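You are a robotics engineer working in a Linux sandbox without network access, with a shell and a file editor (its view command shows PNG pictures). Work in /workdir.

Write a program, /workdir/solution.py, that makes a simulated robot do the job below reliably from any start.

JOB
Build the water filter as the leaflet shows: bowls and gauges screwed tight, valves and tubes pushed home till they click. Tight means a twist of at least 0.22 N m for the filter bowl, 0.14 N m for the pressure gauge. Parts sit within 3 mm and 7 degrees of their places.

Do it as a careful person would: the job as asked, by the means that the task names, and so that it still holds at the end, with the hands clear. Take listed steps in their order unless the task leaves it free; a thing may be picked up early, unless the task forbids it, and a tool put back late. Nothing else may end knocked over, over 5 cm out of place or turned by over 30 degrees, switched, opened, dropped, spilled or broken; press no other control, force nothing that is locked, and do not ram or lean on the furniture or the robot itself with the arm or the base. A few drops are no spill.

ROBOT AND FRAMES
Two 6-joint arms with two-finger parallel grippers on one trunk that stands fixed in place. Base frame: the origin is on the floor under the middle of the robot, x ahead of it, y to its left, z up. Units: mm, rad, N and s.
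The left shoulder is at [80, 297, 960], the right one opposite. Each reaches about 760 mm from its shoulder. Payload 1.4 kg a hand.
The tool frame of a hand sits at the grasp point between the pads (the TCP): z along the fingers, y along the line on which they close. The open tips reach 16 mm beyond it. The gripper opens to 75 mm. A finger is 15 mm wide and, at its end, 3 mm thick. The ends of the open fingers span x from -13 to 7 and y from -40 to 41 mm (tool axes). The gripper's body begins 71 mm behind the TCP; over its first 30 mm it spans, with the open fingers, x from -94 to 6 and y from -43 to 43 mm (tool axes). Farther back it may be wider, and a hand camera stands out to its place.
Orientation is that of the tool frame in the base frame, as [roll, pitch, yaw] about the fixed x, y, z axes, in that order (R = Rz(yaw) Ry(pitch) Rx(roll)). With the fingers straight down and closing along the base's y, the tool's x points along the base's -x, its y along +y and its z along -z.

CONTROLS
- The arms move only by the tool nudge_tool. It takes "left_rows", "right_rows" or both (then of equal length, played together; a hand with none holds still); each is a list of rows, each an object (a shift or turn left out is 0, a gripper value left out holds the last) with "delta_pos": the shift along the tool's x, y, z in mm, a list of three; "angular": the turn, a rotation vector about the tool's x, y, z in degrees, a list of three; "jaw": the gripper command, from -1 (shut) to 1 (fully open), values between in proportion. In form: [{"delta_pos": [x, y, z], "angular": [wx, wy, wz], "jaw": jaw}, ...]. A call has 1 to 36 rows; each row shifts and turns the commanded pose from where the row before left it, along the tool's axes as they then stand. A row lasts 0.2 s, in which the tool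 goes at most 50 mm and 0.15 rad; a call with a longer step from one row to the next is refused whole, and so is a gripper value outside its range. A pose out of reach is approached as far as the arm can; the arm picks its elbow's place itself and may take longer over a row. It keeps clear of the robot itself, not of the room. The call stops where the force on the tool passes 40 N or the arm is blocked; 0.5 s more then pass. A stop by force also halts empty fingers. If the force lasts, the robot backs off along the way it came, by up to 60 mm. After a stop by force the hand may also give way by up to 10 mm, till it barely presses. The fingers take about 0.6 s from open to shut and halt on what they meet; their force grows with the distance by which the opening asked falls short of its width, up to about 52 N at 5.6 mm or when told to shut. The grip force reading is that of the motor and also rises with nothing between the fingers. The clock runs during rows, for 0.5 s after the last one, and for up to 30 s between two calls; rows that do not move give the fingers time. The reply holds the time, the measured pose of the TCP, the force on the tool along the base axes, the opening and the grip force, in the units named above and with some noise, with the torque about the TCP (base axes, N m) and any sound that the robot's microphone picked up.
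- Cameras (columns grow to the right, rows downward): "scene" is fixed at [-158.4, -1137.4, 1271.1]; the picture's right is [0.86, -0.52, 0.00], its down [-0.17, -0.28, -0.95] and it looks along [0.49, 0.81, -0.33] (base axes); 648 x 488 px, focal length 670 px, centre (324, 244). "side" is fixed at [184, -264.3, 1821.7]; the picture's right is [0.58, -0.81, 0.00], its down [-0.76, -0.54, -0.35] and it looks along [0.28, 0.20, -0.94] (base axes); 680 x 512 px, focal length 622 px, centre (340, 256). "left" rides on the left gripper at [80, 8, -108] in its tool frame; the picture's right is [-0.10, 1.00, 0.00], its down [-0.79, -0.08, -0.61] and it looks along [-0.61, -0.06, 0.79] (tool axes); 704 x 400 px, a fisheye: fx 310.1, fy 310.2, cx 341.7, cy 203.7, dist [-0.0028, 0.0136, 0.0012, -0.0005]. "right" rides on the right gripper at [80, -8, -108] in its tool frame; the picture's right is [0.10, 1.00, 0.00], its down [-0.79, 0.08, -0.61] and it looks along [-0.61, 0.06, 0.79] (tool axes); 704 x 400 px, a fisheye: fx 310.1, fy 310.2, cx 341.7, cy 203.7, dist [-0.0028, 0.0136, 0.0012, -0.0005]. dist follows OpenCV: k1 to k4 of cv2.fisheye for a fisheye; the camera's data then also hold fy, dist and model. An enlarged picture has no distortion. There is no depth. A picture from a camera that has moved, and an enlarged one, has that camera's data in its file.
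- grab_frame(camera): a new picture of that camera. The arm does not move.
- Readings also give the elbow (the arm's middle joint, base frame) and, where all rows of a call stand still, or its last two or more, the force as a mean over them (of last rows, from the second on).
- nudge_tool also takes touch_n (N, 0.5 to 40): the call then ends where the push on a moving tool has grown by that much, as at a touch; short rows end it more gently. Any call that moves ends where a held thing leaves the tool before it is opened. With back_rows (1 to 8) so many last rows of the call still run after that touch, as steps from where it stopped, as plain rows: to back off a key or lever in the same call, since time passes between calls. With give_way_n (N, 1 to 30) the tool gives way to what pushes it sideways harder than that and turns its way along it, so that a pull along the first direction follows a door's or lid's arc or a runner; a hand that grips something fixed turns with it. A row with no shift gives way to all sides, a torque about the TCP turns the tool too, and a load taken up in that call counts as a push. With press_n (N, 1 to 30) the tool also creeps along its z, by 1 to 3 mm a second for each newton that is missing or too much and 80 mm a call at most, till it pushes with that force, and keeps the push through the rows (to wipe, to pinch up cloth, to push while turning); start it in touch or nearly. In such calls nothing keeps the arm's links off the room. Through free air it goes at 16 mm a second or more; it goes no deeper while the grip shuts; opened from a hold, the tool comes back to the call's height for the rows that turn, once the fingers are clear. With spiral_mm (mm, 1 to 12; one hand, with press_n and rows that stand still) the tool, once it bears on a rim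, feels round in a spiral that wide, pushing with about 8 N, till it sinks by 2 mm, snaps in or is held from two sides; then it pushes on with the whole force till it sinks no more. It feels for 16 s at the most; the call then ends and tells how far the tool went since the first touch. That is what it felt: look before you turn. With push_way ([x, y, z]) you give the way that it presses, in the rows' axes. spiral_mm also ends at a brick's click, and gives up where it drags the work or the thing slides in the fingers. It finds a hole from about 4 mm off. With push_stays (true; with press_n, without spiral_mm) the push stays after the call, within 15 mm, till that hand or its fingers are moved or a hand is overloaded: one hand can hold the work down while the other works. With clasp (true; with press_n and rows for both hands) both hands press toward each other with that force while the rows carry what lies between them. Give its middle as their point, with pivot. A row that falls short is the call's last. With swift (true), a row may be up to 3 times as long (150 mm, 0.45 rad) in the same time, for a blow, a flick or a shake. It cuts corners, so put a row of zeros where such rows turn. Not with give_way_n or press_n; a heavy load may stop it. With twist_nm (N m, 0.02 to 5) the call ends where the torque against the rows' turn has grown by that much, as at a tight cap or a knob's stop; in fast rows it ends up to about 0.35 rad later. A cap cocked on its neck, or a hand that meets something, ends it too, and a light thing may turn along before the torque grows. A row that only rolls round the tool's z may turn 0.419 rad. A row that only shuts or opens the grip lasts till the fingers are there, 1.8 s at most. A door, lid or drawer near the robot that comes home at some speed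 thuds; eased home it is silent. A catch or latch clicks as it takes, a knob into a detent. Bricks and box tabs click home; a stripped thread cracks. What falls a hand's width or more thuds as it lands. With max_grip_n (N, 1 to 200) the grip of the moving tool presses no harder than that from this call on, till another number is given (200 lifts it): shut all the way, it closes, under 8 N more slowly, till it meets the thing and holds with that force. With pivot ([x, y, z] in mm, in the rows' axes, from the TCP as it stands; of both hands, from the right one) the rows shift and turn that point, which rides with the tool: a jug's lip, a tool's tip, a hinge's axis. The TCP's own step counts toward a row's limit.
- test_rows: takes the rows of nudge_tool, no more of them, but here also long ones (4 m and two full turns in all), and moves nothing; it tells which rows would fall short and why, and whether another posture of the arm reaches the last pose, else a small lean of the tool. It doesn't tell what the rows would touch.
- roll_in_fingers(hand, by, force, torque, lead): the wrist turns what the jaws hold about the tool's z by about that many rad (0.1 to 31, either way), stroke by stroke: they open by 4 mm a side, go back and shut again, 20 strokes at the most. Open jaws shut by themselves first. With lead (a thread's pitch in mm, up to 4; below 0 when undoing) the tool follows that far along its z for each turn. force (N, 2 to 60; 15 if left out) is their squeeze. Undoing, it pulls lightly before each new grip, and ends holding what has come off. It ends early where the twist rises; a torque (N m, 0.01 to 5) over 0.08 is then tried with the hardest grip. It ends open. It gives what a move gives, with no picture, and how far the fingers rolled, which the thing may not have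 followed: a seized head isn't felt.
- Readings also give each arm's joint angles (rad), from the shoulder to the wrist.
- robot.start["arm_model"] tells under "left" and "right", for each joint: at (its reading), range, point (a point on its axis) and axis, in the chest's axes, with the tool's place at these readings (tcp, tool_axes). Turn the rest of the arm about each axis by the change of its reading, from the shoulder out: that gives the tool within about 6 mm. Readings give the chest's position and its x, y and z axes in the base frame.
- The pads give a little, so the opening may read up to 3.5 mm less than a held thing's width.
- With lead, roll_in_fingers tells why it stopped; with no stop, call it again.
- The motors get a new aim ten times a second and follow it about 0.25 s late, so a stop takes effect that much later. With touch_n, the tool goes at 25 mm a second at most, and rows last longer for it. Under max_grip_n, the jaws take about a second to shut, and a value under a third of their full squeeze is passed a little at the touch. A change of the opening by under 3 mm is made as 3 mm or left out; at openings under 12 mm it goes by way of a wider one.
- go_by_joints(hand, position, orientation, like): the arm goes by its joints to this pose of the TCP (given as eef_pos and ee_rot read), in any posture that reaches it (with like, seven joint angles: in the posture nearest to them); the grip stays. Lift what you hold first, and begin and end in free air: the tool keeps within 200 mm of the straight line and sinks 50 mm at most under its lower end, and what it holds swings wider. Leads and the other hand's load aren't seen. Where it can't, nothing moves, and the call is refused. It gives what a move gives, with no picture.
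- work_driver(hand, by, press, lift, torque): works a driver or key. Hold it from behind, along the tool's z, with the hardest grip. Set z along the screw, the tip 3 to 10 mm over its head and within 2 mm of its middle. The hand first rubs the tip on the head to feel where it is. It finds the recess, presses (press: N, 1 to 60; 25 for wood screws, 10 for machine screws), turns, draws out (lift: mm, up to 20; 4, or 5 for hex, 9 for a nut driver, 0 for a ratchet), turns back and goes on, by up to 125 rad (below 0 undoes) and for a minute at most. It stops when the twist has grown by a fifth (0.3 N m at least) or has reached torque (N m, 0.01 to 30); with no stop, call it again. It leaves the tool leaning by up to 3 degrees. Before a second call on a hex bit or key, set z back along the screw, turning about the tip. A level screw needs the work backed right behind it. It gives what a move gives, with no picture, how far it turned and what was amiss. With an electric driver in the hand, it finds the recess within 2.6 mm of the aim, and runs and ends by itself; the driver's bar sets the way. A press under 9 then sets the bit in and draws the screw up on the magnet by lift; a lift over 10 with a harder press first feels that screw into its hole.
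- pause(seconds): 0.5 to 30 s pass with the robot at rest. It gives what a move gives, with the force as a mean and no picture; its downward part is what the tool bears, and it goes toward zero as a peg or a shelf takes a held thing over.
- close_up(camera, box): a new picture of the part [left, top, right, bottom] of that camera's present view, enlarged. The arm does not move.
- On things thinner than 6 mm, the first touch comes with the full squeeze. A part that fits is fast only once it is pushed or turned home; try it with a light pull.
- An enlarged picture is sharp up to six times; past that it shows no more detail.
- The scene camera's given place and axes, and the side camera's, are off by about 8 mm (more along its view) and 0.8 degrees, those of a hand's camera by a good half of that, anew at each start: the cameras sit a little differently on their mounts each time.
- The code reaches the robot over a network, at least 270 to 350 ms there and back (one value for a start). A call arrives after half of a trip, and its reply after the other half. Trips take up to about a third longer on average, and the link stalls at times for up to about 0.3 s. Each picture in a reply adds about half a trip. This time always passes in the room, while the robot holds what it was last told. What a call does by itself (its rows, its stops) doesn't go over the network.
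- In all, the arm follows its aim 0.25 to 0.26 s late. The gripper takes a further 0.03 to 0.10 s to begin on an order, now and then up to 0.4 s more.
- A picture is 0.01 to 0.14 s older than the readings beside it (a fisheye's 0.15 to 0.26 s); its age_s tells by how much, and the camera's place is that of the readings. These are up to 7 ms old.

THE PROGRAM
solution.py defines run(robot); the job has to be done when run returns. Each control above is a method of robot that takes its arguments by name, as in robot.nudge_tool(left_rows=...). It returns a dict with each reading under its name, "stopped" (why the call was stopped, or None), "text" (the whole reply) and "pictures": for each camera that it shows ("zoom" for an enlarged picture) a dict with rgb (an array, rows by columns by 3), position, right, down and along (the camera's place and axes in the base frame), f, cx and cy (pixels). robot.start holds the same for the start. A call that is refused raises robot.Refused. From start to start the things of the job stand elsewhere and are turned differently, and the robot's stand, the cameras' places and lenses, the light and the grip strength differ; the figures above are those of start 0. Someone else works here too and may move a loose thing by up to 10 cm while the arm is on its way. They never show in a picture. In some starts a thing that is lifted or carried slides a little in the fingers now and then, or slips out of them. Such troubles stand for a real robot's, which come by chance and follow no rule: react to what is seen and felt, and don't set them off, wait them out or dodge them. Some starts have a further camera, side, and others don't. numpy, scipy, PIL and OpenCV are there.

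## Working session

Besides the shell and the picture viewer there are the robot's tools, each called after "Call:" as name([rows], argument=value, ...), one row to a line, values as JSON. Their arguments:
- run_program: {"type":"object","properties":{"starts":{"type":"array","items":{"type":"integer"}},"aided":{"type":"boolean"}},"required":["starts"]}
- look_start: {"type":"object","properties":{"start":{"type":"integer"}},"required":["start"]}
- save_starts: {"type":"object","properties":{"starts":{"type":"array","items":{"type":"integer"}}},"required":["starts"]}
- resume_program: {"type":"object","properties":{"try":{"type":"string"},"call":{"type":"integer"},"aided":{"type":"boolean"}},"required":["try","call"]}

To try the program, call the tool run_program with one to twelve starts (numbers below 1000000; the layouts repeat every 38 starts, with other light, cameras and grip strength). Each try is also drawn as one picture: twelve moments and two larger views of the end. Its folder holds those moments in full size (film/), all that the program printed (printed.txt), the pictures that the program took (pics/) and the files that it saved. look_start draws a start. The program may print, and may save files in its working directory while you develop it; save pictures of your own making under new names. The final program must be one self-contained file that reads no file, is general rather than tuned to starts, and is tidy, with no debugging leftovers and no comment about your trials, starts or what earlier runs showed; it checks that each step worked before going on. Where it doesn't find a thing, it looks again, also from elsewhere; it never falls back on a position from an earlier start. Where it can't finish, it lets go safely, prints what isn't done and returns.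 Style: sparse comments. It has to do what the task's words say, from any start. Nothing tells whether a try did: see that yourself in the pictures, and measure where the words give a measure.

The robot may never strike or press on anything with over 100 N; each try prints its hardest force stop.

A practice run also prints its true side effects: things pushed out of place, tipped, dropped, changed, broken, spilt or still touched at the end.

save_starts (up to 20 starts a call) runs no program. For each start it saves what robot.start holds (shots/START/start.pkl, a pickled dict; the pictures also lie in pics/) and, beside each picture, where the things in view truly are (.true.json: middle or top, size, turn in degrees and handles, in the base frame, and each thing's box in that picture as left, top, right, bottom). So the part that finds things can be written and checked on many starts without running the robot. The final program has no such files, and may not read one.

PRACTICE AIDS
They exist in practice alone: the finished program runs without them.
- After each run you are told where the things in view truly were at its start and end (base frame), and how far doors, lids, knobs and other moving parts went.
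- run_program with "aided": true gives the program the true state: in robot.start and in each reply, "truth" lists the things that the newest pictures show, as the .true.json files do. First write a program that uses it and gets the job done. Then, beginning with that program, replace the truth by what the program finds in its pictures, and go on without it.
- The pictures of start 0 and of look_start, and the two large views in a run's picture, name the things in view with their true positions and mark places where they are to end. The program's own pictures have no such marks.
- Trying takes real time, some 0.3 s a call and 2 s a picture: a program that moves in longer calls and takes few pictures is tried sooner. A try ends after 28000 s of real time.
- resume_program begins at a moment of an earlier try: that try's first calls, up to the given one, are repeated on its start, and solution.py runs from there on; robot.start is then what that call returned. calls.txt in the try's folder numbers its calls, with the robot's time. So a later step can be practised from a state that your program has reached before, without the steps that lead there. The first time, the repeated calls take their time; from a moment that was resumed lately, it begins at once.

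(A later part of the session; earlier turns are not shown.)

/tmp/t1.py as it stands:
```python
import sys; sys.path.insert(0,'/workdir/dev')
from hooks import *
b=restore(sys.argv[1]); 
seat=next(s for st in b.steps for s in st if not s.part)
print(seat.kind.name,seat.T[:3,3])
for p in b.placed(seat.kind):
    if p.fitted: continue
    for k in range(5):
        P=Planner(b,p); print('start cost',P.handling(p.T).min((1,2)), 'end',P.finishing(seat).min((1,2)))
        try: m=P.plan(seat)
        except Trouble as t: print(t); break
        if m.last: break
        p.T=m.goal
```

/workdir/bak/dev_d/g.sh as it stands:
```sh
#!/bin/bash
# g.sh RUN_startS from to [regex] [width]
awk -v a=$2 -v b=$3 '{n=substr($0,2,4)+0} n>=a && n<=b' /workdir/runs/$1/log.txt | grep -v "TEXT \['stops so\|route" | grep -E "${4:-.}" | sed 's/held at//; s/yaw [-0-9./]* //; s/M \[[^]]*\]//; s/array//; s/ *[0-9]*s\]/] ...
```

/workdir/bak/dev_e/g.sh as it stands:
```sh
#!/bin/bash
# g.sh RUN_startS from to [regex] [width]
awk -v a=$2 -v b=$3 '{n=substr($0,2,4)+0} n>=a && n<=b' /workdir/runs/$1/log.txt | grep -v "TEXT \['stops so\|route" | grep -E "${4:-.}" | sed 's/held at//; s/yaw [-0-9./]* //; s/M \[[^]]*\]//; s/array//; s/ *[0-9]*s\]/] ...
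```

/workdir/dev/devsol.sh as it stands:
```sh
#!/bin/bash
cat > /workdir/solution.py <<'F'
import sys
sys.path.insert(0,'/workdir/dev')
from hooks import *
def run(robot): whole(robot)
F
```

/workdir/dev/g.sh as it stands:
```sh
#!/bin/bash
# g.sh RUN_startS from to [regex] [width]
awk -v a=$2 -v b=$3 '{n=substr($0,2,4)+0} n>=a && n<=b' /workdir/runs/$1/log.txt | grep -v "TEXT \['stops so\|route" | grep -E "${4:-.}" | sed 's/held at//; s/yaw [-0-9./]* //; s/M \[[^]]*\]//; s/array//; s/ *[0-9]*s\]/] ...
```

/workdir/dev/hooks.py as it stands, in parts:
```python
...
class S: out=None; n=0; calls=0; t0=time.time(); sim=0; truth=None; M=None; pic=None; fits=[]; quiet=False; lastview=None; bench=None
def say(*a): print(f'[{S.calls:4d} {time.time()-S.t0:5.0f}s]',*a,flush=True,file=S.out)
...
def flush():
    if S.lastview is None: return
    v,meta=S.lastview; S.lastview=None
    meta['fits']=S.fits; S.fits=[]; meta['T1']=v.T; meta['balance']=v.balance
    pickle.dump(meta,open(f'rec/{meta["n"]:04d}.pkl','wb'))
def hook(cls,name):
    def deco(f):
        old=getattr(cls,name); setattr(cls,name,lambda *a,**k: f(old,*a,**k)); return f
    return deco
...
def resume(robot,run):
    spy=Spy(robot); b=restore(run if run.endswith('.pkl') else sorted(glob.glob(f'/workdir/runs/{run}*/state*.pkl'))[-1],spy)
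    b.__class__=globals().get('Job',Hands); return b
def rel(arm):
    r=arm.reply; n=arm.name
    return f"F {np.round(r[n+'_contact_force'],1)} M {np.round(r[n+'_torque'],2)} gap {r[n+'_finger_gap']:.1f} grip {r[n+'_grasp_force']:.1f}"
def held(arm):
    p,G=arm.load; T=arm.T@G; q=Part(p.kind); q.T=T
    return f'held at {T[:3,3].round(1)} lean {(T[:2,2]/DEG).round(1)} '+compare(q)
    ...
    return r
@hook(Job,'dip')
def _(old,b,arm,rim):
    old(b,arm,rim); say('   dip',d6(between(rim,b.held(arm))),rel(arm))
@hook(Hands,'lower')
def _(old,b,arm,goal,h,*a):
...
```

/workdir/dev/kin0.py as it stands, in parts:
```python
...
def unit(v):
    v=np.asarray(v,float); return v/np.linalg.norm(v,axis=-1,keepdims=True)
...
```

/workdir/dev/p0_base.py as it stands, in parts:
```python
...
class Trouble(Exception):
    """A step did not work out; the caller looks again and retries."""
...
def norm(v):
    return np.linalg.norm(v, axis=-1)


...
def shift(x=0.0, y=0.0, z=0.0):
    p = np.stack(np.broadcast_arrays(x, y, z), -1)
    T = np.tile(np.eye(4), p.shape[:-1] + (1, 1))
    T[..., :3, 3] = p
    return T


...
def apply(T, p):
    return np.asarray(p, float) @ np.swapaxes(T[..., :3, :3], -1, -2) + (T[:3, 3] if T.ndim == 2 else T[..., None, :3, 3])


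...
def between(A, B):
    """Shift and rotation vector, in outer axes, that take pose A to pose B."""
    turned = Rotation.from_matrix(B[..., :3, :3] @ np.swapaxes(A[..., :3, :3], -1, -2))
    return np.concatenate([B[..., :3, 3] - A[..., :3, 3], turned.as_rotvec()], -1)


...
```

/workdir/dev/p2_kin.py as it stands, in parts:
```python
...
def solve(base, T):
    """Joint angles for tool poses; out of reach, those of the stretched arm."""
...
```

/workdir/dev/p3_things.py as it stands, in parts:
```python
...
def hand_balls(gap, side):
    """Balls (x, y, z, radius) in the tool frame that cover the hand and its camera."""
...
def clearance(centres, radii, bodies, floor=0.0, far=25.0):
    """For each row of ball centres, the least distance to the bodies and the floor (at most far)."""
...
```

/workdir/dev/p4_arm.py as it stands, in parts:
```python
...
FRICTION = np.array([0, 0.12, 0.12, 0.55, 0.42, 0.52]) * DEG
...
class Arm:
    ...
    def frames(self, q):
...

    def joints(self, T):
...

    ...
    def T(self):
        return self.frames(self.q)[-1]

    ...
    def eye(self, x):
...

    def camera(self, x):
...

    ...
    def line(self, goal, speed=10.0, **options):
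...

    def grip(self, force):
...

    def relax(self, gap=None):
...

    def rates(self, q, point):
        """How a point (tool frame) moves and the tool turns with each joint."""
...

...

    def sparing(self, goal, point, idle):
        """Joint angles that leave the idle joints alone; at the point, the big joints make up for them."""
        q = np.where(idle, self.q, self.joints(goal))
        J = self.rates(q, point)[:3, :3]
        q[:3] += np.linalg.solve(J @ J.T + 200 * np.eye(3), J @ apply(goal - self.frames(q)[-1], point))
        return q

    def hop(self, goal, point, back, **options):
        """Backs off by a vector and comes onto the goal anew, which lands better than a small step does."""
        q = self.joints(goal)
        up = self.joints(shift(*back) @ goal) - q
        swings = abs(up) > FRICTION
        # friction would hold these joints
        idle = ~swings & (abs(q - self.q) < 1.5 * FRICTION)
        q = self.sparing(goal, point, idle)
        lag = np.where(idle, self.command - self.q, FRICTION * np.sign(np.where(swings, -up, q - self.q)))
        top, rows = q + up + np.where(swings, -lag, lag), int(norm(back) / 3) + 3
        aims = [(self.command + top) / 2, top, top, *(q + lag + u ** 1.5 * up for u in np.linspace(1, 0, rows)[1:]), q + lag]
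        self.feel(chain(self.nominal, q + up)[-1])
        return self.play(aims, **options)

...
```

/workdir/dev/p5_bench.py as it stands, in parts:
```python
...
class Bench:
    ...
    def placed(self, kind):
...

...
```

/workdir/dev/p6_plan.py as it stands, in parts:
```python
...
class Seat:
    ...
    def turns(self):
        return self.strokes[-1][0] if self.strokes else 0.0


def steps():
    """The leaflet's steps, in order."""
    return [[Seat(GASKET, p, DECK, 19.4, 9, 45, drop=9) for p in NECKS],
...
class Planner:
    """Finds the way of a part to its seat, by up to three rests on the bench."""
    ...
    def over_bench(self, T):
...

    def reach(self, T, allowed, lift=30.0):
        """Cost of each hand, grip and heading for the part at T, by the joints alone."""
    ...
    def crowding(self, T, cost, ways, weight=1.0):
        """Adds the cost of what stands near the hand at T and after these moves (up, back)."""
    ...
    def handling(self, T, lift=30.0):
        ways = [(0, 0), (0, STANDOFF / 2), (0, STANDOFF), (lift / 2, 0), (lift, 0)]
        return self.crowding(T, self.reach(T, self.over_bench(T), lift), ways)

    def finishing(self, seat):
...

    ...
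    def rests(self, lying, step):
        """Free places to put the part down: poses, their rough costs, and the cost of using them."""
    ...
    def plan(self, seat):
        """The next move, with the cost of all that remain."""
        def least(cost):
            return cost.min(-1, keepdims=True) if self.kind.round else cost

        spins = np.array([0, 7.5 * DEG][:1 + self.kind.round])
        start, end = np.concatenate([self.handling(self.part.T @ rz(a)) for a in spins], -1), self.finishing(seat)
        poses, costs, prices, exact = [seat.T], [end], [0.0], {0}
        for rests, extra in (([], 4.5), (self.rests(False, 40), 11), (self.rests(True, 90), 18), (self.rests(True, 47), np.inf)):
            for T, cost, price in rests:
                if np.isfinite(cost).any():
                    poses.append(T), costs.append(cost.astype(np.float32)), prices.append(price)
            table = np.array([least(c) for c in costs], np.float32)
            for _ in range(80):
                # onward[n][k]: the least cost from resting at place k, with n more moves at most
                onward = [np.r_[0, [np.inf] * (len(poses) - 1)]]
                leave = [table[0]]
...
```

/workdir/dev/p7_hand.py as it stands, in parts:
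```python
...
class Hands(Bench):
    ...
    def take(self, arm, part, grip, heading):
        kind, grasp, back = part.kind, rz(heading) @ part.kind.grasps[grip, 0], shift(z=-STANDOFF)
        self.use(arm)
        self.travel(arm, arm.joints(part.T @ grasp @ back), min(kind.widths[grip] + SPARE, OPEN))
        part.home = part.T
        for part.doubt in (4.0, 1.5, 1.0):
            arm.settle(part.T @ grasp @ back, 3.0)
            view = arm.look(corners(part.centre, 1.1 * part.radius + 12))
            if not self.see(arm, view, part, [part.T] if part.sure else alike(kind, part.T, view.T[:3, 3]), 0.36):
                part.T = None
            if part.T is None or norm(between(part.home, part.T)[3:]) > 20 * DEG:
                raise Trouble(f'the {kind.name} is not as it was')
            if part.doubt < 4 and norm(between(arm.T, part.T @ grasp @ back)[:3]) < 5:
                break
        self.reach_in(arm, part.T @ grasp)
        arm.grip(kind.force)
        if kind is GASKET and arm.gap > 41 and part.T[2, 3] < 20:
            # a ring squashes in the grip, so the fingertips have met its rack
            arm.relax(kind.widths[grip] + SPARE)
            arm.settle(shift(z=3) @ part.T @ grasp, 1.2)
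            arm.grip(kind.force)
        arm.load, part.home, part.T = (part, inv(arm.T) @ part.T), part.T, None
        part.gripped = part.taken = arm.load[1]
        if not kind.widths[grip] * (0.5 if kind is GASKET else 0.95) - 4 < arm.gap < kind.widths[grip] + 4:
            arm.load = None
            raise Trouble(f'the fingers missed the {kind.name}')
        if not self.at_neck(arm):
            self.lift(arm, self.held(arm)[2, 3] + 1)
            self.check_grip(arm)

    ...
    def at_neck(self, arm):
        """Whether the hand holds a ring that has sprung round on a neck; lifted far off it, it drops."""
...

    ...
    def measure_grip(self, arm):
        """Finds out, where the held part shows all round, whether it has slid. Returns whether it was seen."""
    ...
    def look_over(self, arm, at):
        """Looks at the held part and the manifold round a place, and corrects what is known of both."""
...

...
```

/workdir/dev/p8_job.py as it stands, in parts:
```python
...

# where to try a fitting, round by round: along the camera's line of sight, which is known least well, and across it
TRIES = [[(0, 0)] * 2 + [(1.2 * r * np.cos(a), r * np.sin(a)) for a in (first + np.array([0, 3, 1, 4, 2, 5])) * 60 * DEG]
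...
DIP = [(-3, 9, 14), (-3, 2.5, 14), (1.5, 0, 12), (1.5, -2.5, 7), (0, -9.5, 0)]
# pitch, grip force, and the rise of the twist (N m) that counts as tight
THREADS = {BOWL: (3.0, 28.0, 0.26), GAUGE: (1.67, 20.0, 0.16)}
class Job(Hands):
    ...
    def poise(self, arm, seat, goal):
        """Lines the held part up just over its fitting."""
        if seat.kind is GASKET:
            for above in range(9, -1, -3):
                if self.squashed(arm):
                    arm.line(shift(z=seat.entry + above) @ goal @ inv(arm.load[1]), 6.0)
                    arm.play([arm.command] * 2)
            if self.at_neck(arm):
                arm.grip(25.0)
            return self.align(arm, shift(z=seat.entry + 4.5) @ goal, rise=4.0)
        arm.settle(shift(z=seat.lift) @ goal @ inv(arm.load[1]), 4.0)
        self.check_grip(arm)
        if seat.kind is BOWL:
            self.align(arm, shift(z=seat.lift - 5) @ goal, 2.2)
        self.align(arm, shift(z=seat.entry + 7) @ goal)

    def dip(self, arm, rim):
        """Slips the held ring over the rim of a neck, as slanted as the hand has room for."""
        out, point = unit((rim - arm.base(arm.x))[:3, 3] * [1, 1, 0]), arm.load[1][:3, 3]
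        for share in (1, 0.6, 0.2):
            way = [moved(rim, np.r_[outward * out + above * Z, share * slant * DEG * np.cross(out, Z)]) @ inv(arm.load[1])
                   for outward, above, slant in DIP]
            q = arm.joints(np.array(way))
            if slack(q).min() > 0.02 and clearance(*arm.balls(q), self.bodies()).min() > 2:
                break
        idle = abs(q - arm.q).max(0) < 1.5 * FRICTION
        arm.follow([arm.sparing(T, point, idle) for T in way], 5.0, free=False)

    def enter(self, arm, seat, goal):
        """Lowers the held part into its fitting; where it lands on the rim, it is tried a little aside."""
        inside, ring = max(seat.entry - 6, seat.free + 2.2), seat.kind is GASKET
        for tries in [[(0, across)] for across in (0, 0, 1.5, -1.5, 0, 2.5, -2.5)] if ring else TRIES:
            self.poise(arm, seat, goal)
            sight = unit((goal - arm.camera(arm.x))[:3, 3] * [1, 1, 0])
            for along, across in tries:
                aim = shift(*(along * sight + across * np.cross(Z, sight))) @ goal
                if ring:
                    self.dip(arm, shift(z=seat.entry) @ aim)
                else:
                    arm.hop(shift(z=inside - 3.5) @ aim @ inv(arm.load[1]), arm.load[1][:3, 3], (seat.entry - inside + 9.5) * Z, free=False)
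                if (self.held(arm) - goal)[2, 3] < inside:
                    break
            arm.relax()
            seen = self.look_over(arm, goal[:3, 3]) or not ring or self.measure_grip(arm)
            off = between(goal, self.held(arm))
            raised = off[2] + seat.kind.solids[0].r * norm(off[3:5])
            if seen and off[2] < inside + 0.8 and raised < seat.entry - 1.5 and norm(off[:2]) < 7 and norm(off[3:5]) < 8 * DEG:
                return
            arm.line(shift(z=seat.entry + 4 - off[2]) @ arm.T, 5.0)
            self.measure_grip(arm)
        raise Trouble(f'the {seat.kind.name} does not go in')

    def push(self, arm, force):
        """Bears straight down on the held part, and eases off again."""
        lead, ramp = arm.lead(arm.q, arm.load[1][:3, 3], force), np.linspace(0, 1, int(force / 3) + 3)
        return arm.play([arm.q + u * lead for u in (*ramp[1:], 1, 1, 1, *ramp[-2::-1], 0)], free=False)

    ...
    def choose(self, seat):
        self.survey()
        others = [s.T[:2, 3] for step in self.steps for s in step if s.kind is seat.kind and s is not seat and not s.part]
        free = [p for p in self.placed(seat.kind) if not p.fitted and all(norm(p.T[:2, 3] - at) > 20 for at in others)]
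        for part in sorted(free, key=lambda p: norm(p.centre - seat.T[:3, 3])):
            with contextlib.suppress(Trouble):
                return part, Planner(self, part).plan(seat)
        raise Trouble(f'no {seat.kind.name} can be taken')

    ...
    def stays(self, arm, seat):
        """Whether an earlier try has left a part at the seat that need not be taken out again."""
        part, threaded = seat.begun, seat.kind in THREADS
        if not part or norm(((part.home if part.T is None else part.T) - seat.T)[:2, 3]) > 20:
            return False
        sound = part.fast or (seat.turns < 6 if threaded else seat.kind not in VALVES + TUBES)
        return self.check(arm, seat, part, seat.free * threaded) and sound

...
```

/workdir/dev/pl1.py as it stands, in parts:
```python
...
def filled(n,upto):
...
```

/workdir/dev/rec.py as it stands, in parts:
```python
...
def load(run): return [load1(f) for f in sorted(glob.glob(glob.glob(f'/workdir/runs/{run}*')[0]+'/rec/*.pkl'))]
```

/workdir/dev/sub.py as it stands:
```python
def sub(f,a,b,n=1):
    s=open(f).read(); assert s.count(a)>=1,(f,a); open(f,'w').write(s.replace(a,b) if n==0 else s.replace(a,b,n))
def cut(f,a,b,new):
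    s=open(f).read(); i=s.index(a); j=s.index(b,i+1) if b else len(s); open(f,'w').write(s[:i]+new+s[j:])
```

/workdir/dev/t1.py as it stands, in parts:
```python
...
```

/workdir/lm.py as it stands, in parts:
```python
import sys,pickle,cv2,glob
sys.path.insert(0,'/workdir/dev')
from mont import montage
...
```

```bash
cd /workdir/dev; cat > /tmp/e3.py <<'F'
import sys; sys.path.insert(0,'/workdir/dev')
from sub import *
f='p4_arm.py'
cut(f,"    def sparing(self","        lag = np.where",'''    def hop(self, goal, point, back, **options):
        """Backs off by a vector and comes onto the goal anew, which lands better than a small step does."""
        q = self.joints(goal)
        up = self.joints(shift(*back) @ goal) - q
        swings = abs(up) > FRICTION
        # wrist joints that friction would hold are left alone, and the big joints make up for them
        idle = ~swings & (abs(q - self.q) < 1.5 * FRICTION)
        q = np.where(idle, self.q, q)
        J = self.rates(q, point)[:3, :3]
        q[:3] += np.linalg.solve(J @ J.T + 200 * np.eye(3), J @ apply(goal - self.frames(q)[-1], point))
''')
f='p8_job.py'
cut(f,"# where to try a fitting","# pitch, grip force",'''# where to try a fitting, in turn: along the camera's line of sight, which is known least well, and across it
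TRIES = [spot for r, first in ((1.3, 0), (2.4, 0), (1.3, 0.5), (3.2, 0.5))
         for spot in [(0, 0)] * 2 + [(1.2 * r * np.cos(a), r * np.sin(a)) for a in (first + np.array([0, 3, 1, 4, 2, 5])) * 60 * DEG]]
''')
cut(f,"    def dip(self","    def push(self",'''    def enter(self, arm, seat, goal):
        """Lowers the held part into its fitting; where it lands on the rim, it is tried a little aside."""
        depth, ring, look = min(seat.entry - seat.free, 7), seat.kind is GASKET, True
        inside = seat.entry - 0.55 * depth
        for count, (along, across) in enumerate(TRIES, 1):
            if look:
                self.poise(arm, seat, goal)
            sight = unit((goal - arm.camera(arm.x))[:3, 3] * [1, 1, 0])
            aim = shift(*(along * sight + across * np.cross(Z, sight) + (seat.entry - depth - 2) * Z)) @ goal
            arm.hop(aim @ inv(arm.load[1]), arm.load[1][:3, 3], (depth + 8) * Z, free=False)
            look = ring or count % 8 == 0 or (self.held(arm) - goal)[2, 3] < inside
            if look:
                arm.relax()
                seen = self.look_over(arm, goal[:3, 3]) or not ring or self.measure_grip(arm)
                off = between(goal, self.held(arm))
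                raised = off[2] + seat.kind.solids[0].r * norm(off[3:5])
                if seen and off[2] < inside and raised < seat.entry - 1.5 - ring and norm(off[:2]) < 7 and norm(off[3:5]) < 8 * DEG:
                    return
                arm.line(shift(z=seat.entry + 4 - off[2]) @ arm.T, 5.0)
                if ring:
                    self.measure_grip(arm)
        raise Trouble(f'the {seat.kind.name} does not go in')

''')
sub(f,"            if self.at_neck(arm):\n                arm.grip(25.0)","            if self.at_neck(arm) and arm.squeeze < 15:\n                arm.grip(25.0)")
f='p7_hand.py'
cut(f,"        if kind is GASKET and arm.gap > 41","        arm.load, part.home","")
f='p6_plan.py'
sub(f,"""        return self.crowding(T, self.reach(T, self.over_bench(T), lift), ways)
""","""        allowed = self.over_bench(T)
        if self.kind is GASKET and T[2, 3] < 20:
            # a ring squashes in the grip, and the fingertips must not meet its rack as they follow
            tips = apply(T @ self.kind.grasps, hand_balls(37, 0)[:, :3])
            allowed &= clearance(tips, 0, self.bench.furniture, -1e3) > 0
        return self.crowding(T, self.reach(T, allowed, lift), ways)
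""")
cut('hooks.py',"@hook(Job,'dip')","@hook(Hands,'lower')","")
F
python3 /tmp/e3.py; cat pl6.py | head -30; ls /workdir/runs/056_start115/*.pkl | head -3; cat > /workdir/solution.py <<'F'
import sys
sys.path.insert(0,'/workdir/dev')
from hooks import *
def run(robot):
    b=resume(robot,'/workdir/runs/056_start115/state0075.pkl'); S.quiet=True
    arm=next(a for a in b.arms if a.load); seat=b.steps[0][0]; goal=b.held(arm).copy(); goal=seat.T@rz(np.arctan2(goal[1,0],goal[0,0]))
    try:
        for force in (6,25,200):
            b.poise(arm,seat,goal); arm.grip(force)
            for k in range(9):
                arm.line(shift(z=3)@arm.T,2.0); say('up',force,b.held(arm)[:3,3].round(1),rel(arm))
            arm.grip(6)
    finally: flush()
F
```

```text
from pl1 import *
import multiprocessing,hooks
def plan_all(b,tag,verbose=False):
    out=[]
    for seat in sum(steps(),[]):
        ps=sorted((p for p in b.parts if p.kind is seat.kind and not p.fitted),key=lambda p:norm(p.centre-seat.T[:3,3]))
        if not ps: p=Part(seat.kind); p.T=seat.T; p.fitted=True; b.parts.append(p); continue
        for p in ps:
            t=time.time(); T0=p.T; line=f'{tag} {seat.kind.name[:12]:12s} {p.centre[:2].round()} yaw {np.arctan2(p.T[1,2],p.T[0,2])/DEG:.0f}'; c=None; n=0
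            try:
                for n in range(1,5):
                    m=Planner(b,p).plan(seat); c=c or m.cost
                    line+=f' | c{m.cost:.0f} {m.arm.name[0]} h{p.kind.levels[m.grip]:.0f} t{p.kind.tilts[m.grip]/DEG:.0f} {m.heading/DEG:.0f} '+('' if m.last else f'{m.goal[:2,3].round()}{"L" if abs(m.goal[2,2])<.5 else ""}')
                    if m.last: break
                    p.T=m.goal
                if p.kind in (BOWL,GAUGE):
                    p.T=shift(z=seat.free)@seat.T; a,g,s=Planner(b,p).wrench(p.T); line+=f' W {a.name[0]} t{np.arccos(-g[2,2])/DEG:.0f} x{s/DEG:.0f}'
                break
            except Trouble as e: line+=' FAIL'; c=99; p.T=T0
        out.append((c,n,seat.kind.name,line+f' {time.time()-t:.1f}s')); p.T=seat.T; p.fitted=True
    return out
def real(n): return plan_all(layout(n),f'L{n}')
if __name__=='__main__':
    hooks.S.out=open('/dev/null','w')
    res=sum(multiprocessing.Pool(2).map(real,range(12)),[])
    for c,n,k,l in res:
        if c>float(sys.argv[1]) or len(sys.argv)>2 and sys.argv[2] in k: print(l)
    print('moves',sum(r[1] for r in res)/12)
/workdir/runs/056_start115/state0061.pkl
/workdir/runs/056_start115/state0075.pkl
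/workdir/runs/056_start115/state0112.pkl
```

Call:
resume_program(try="056_start115", call=75, aided=true)

```text
start 115: the program crashed; ended at 180 s after 15 calls; force stops 0; side effects: none; picture: runs/057_start115/film.png
truly, at the start (base frame, mm): bowl gasket middle [415.0, 173.0, 755.0], turned -90.0 degrees; sediment cartridge middle [430.0, 405.0, 782.0], turned 173.0 degrees; bowl gasket middle [415.0, 85.0, 755.0], turned -90.0 degrees; carbon cartridge middle [368.0, 260.0, 782.0], turned -136.0 degrees; bowl gasket middle [415.0, -3.0, 755.0], turned -90.0 degrees; polishing cartridge middle [519.0, 492.0, 782.0], turned -70.0 degrees; filter bowl middle [368.0, -351.0, 767.0], turned 0.0 degrees; filter bowl middle [441.0, -165.0, 767.0], turned -39.0 degrees; filter bowl middle [691.0, -197.0, 767.0], turned 144.0 degrees; pressure gauge middle [446.0, 270.0, 757.0], turned 8.0 degrees; inlet valve middle [371.0, 490.0, 751.0], turned -59.0 degrees; inlet tube middle [492.0, -280.0, 781.0], turned -90.0 degrees; pressure gauge middle [567.0, 399.0, 757.0], turned 127.0 degrees; outlet valve middle [489.0, -42.0, 751.0], turned -2.0 degrees; outlet tube middle [548.0, -280.0, 781.0], turned -90.0 degrees
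truly, at the end (base frame, mm): bowl gasket middle [571.0, 166.0, 785.0], turned -4.0 degrees; sediment cartridge middle [430.0, 405.0, 782.0], turned 173.0 degrees; bowl gasket middle [415.0, 85.0, 755.0], turned -90.0 degrees; carbon cartridge middle [368.0, 260.0, 782.0], turned -136.0 degrees; bowl gasket middle [415.0, -3.0, 755.0], turned -90.0 degrees; polishing cartridge middle [519.0, 492.0, 782.0], turned -70.0 degrees; filter bowl middle [368.0, -351.0, 767.0], turned 0.0 degrees; filter bowl middle [441.0, -165.0, 767.0], turned -39.0 degrees; filter bowl middle [691.0, -197.0, 767.0], turned 144.0 degrees; pressure gauge middle [446.0, 270.0, 757.0], turned 8.0 degrees; inlet valve middle [371.0, 490.0, 751.0], turned -59.0 degrees; inlet tube middle [492.0, -280.0, 781.0], turned -90.0 degrees; pressure gauge middle [567.0, 399.0, 757.0], turned 127.0 degrees; outlet valve middle [489.0, -42.0, 751.0], turned -2.0 degrees; outlet tube middle [548.0, -280.0, 781.0], turned -90.0 degrees; leaflet middle [754.0, 85.0, 873.0], turned -90.0 degrees
Traceback (most recent call last):
  File "solution.py", line 11, in run
    arm.line(shift(z=3)@arm.T,2.0); say('up',force,b.held(arm)[:3,3].round(1),rel(arm))
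    ~~~~~~~~^^^^^^^^^^^^^^^^^^^^^^
  File "/workdir/dev/p4_arm.py", line 185, in line
    return self.follow([self.joints(moved(T, d * (k + 1) / count)) for k in range(count)], speed, **options)
           ~~~~~~~~~~~^^^^^^^^^^^^^^^^^^^^^^^^^^^^^^^^^^^^^^^^^^^^^^^^^^^^^^^^^^^^^^^^^^^^^^^^^^^^^^^^^^^^^^
  File "/workdir/dev/p4_arm.py", line 179, in follow
    return self.play([*aims, aims[-1]], **options)
           ~~~~~~~~~^^^^^^^^^^^^^^^^^^^^^^^^^^^^^^
  File "/workdir/dev/hooks.py", line 42, in <lambda>
    @(lambda f:(setattr(Arm,'play',(lambda old:lambda *a,**k:f(old,*a,**k))(Arm.play)),f)[1])
                                                             ~^^^^^^^^^^^^
  File "/workdir/dev/hooks.py", line 45, in _trace
    try: return old(a,path,gap,free,**k)
                ~~~^^^^^^^^^^^^^^^^^^^^^
  File "/workdir/dev/p4_arm.py", line 150, in play
    self.note(self.robot.nudge_tool(**{self.name + '_rows': rows[k:k + 36]}, **options))
    ~~~~~~~~~^^^^^^^^^^^^^^^^^^^^^^^^^^^^^^^^^^^^^^^^^^^^^^^^^^^^^^^^^^^^^^^^^^^^^^^^^^^
  File "/workdir/dev/p4_arm.py", line 43, in note
    raise Trouble(f'the {part.kind.name} slipped out of the fingers')
dv.Trouble: the gasket slipped out of the fingers
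```

```bash
cd /workdir/dev; ./g.sh $(basename $(ls -d /workdir/runs/057*)) 0 9999 "up |STOP|grip F" 150 | head -40; OMP_NUM_THREADS=1 python3 pl6.py 10.5 | cut -c1-170
```

```text
[ 79] grip F [ 5.3 -1.8 2.6] gap 54.3 grip 22.6
[ 84] grip F [-8. 3. -0.5] gap 54.6 grip 8.6
[ 85] up 6 [ 9.8 80.5 58.7] F [-8.6 3.1 -0.1] gap 54.6 grip 8.0
[ 86] up 6 [ 8.8 80.9 60.4] F [-5.1 1.9 -1.3] gap 54.6 grip 8.4
[ 87] up 6 [ 8.2 81.4 61.1] F [-3.3 0.6 -2.1] gap 54.6 grip 8.2
[ 88] up 6 [ 7.6 81.5 61.6] F [ 6. -2.8 -1.9] gap 54.6 grip 8.5
[ 89] up 6 [ 7.4 81.7 63.5] F [ 9.1 -2.2 -1.4] gap 54.6 grip 8.3
[ 90] STOP nudge_tool stopped in row 4 (left hand): the held thing left the tool
L0 outlet valve [ -86. -453.] yaw 45 | c11 r h8 t110 120 [-130. -304.]L | c6 r h42 t60 120 [ -20. -280.] | c3 r h42 t25 45  4.9s
L1 inlet valve  [-193.  402.] yaw -149 | c11 l h42 t-90 315 [-28. 341.]L | c6 l h42 t-40 300 [-60. 320.] | c3 l h42 t25 315  9.6s
L4 inlet valve  [-163.  188.] yaw 156 | c11 l h42 t-90 315 [ 71. 332.]L | c6 l h42 t-40 300 [-60. 270.] | c3 l h42 t25 315  9.3s
L5 outlet valve [  84. -430.] yaw -60 | c11 r h8 t130 120 [-220. -456.]L | c6 r h42 t60 120 [ -60. -280.] | c3 r h42 t25 45  6.8s
L8 outlet valve [-185. -367.] yaw -3 | c11 r h8 t110 120 [-220. -256.]L | c6 r h42 t60 120 [ -20. -280.] | c3 r h42 t25 45  4.3s
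L9 outlet valve [-85. -77.] yaw 97 | c14 l h42 t-45 300 [-220.   70.] | c3 r h42 t20 330  8.3s
L10 outlet valve [-180. -291.] yaw 172 | c12 r h42 t-90 315 [ -16. -280.]L | c6 r h42 t-40 300 [-140. -180.] | c3 r h42 t25 45  9.7s
L11 outlet valve [ -19. -267.] yaw -76 | c13 r h42 t-55 300 [-180. -430.] | c3 r h42 t25 45  15.9s
moves 19.333333333333332
```

```bash
cd /workdir; sed -i 's/for force in (6,25,200):/for force in (200,200,25):/' solution.py; sed -i 's/for k in range(9):/for k in range(2):/; s/shift(z=3)@arm.T,2.0/shift(z=15)@arm.T,4.0/' solution.py; sed -i 's/    finally: flush()/    except Trouble as t: say("TROUBLE",t)\n    finally: flush()/' solution.py
```

```text
(no output)
```

Call:
resume_program(try="056_start115", call=75, aided=true)

```text
start 115: the program ran to its end; ended at 171 s after 10 calls; force stops 0; side effects: none; picture: runs/058_start115/film.png
truly, at the start (base frame, mm): bowl gasket middle [415.0, 173.0, 755.0], turned -90.0 degrees; sediment cartridge middle [430.0, 405.0, 782.0], turned 173.0 degrees; bowl gasket middle [415.0, 85.0, 755.0], turned -90.0 degrees; carbon cartridge middle [368.0, 260.0, 782.0], turned -136.0 degrees; bowl gasket middle [415.0, -3.0, 755.0], turned -90.0 degrees; polishing cartridge middle [519.0, 492.0, 782.0], turned -70.0 degrees; filter bowl middle [368.0, -351.0, 767.0], turned 0.0 degrees; filter bowl middle [441.0, -165.0, 767.0], turned -39.0 degrees; filter bowl middle [691.0, -197.0, 767.0], turned 144.0 degrees; pressure gauge middle [446.0, 270.0, 757.0], turned 8.0 degrees; inlet valve middle [371.0, 490.0, 751.0], turned -59.0 degrees; inlet tube middle [492.0, -280.0, 781.0], turned -90.0 degrees; pressure gauge middle [567.0, 399.0, 757.0], turned 127.0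 degrees; outlet valve middle [489.0, -42.0, 751.0], turned -2.0 degrees; outlet tube middle [548.0, -280.0, 781.0], turned -90.0 degrees
truly, at the end (base frame, mm): bowl gasket middle [568.0, 166.0, 786.0], turned -6.0 degrees; sediment cartridge middle [430.0, 405.0, 782.0], turned 173.0 degrees; bowl gasket middle [415.0, 85.0, 755.0], turned -90.0 degrees; carbon cartridge middle [368.0, 260.0, 782.0], turned -136.0 degrees; bowl gasket middle [415.0, -3.0, 755.0], turned -90.0 degrees; polishing cartridge middle [519.0, 492.0, 782.0], turned -70.0 degrees; filter bowl middle [368.0, -351.0, 767.0], turned 0.0 degrees; filter bowl middle [441.0, -165.0, 767.0], turned -39.0 degrees; filter bowl middle [691.0, -197.0, 767.0], turned 144.0 degrees; pressure gauge middle [446.0, 270.0, 757.0], turned 8.0 degrees; inlet valve middle [371.0, 490.0, 751.0], turned -59.0 degrees; inlet tube middle [492.0, -280.0, 781.0], turned -90.0 degrees; pressure gauge middle [567.0, 399.0, 757.0], turned 127.0 degrees; outlet valve middle [489.0, -42.0, 751.0], turned -2.0 degrees; outlet tube middle [548.0, -280.0, 781.0], turned -90.0 degrees; leaflet middle [754.0, 85.0, 873.0], turned -90.0 degrees
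```

```bash
cd /workdir/dev; ./g.sh $(basename $(ls -d /workdir/runs/058*)) 0 9999 "up |STOP|grip F|TROU" 150 | head -40
```

```text
[ 79] grip F [-0.9 -0.5 1.1] gap 54.3 grip 21.6
[ 84] grip F [ 1.8 -1.7 1. ] gap 54.1 grip 60.1
[ 85] STOP nudge_tool stopped in row 7 (left hand): the held thing left the tool
[ 85] TROUBLE the gasket slipped out of the fingers
```

```bash
cd /workdir/dev; cat > pl9.py <<'F'
from pl1 import *
import hooks,multiprocessing; hooks.S.out=open('/dev/null','w')
def one(n):
    out=''
    for k in range(3):
        b,ss=filled(n,k); p=next(p for p in b.parts if p.kind is GASKET and not p.fitted); line=''
        for a in range(0,360,45):
            p.T=shift(*NECKS[k],45.5)@rz(a*DEG)@shift(4.5)@ry(27*DEG)@shift(z=-3)
            P=Planner(b,p); st=np.minimum(P.handling(p.T,8),P.handling(p.T@rz(7.5*DEG),8)).min(-1); en=P.finishing(ss[k]).min(-1)
            c=(st+en).min(); line+=f'{c:4.0f}'
        out+=line+' |'
    return out
if __name__=='__main__':
    for l in multiprocessing.Pool(2).map(one,[0,1,2,3,4,6]): print(l)
F
OMP_NUM_THREADS=1 python3 pl9.py; nproc
```

```text
  23  20   5   5   4   6  22  23 |  32  33  24  10   7   8  19  29 |  21  21  18   4   4   4   4  18 |
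  18  14   5   4   4   4  10  17 |  22  19   7   4   4   5  19  22 | inf  30  20   8   8  16   9  31 |
  12   6   3   3   3   3   6  12 |  17  11   4   4   4   5   8  18 |  16  17  13   4   4   4   4  10 |
  15   9   4   5   4   4  10  15 |  19  19   6   4   4   4   4  14 |  13  13   8   4   4   4   4   7 |
  17  18   5   5   4   4   5  11 |  12  12   6   3   3   3   3   6 |   9   8   4   3   3   3   3   5 |
  25  26  17  11  12   8  14  25 |  20  19  15   5   4   4   5  16 |  16  15   8   4   4   4   5  13 |
2
```

```bash
cd /workdir/dev; cat > /tmp/e4.py <<'F'
import sys; sys.path.insert(0,'/workdir/dev')
from sub import *
f='p6_plan.py'
sub(f,"""        start, end = np.concatenate([self.handling(self.part.T @ rz(a)) for a in spins], -1), self.finishing(seat)
""","""        # a ring that hangs on its neck is only set right, not taken off
        hangs = self.kind is GASKET and seat.holds(self.part.T)
        start, end = np.concatenate([self.handling(self.part.T @ rz(a), 8.0 if hangs else 30.0) for a in spins], -1), self.finishing(seat)
        stages = [([], 4.5), (self.rests(False, 40), 11), (self.rests(True, 90), 18), (self.rests(True, 47), np.inf)]
""")
sub(f,"in (([], 4.5), (self.rests(False, 40), 11), (self.rests(True, 90), 18), (self.rests(True, 47), np.inf)):","in [([], np.inf)] if hangs else stages:")
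sub(f,"""        return self.strokes[-1][0] if self.strokes else 0.0
""","""        return self.strokes[-1][0] if self.strokes else 0.0

    def holds(self, T):
        return norm((T - self.T)[:2, 3]) < 20
""")
f='p8_job.py'
cut(f,"        others = [s.T[:2, 3]","            with contextlib",'''        loose = [p for p in self.placed(seat.kind) if not p.fitted]
        others = [s for step in self.steps for s in step if s.kind is seat.kind and not s.part]
        free = [p for p in loose if seat.holds(p.T)] or [p for p in loose if not any(s.holds(p.T) for s in others)]
        for part in sorted(free, key=lambda p: norm(p.centre - seat.T[:3, 3])):
''')
sub(f,"if not part or norm(((part.home if part.T is None else part.T) - seat.T)[:2, 3]) > 20:","if not part or not seat.holds(part.home if part.T is None else part.T):")
F
python3 /tmp/e4.py; OMP_NUM_THREADS=1 python3 /tmp/t1.py /workdir/runs/055_start81/state0911.pkl | grep plan; ./devsol.sh
```

```text
[ 911     3s] plan gauge at [103. 407.  18.] c10.3 left h19 t230 195 rest [-213.  237.   20.] 0 2.2s
[ 911     4s] plan gauge at [-213.  222.   20.] c5.8 right h26 t-40 202 rest [ -93. -280.    0.] 1 1.0s
[ 911     5s] plan gauge at [ -93. -280.   16.] c3.0 right h26 t45 30 seat 0.5s
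```

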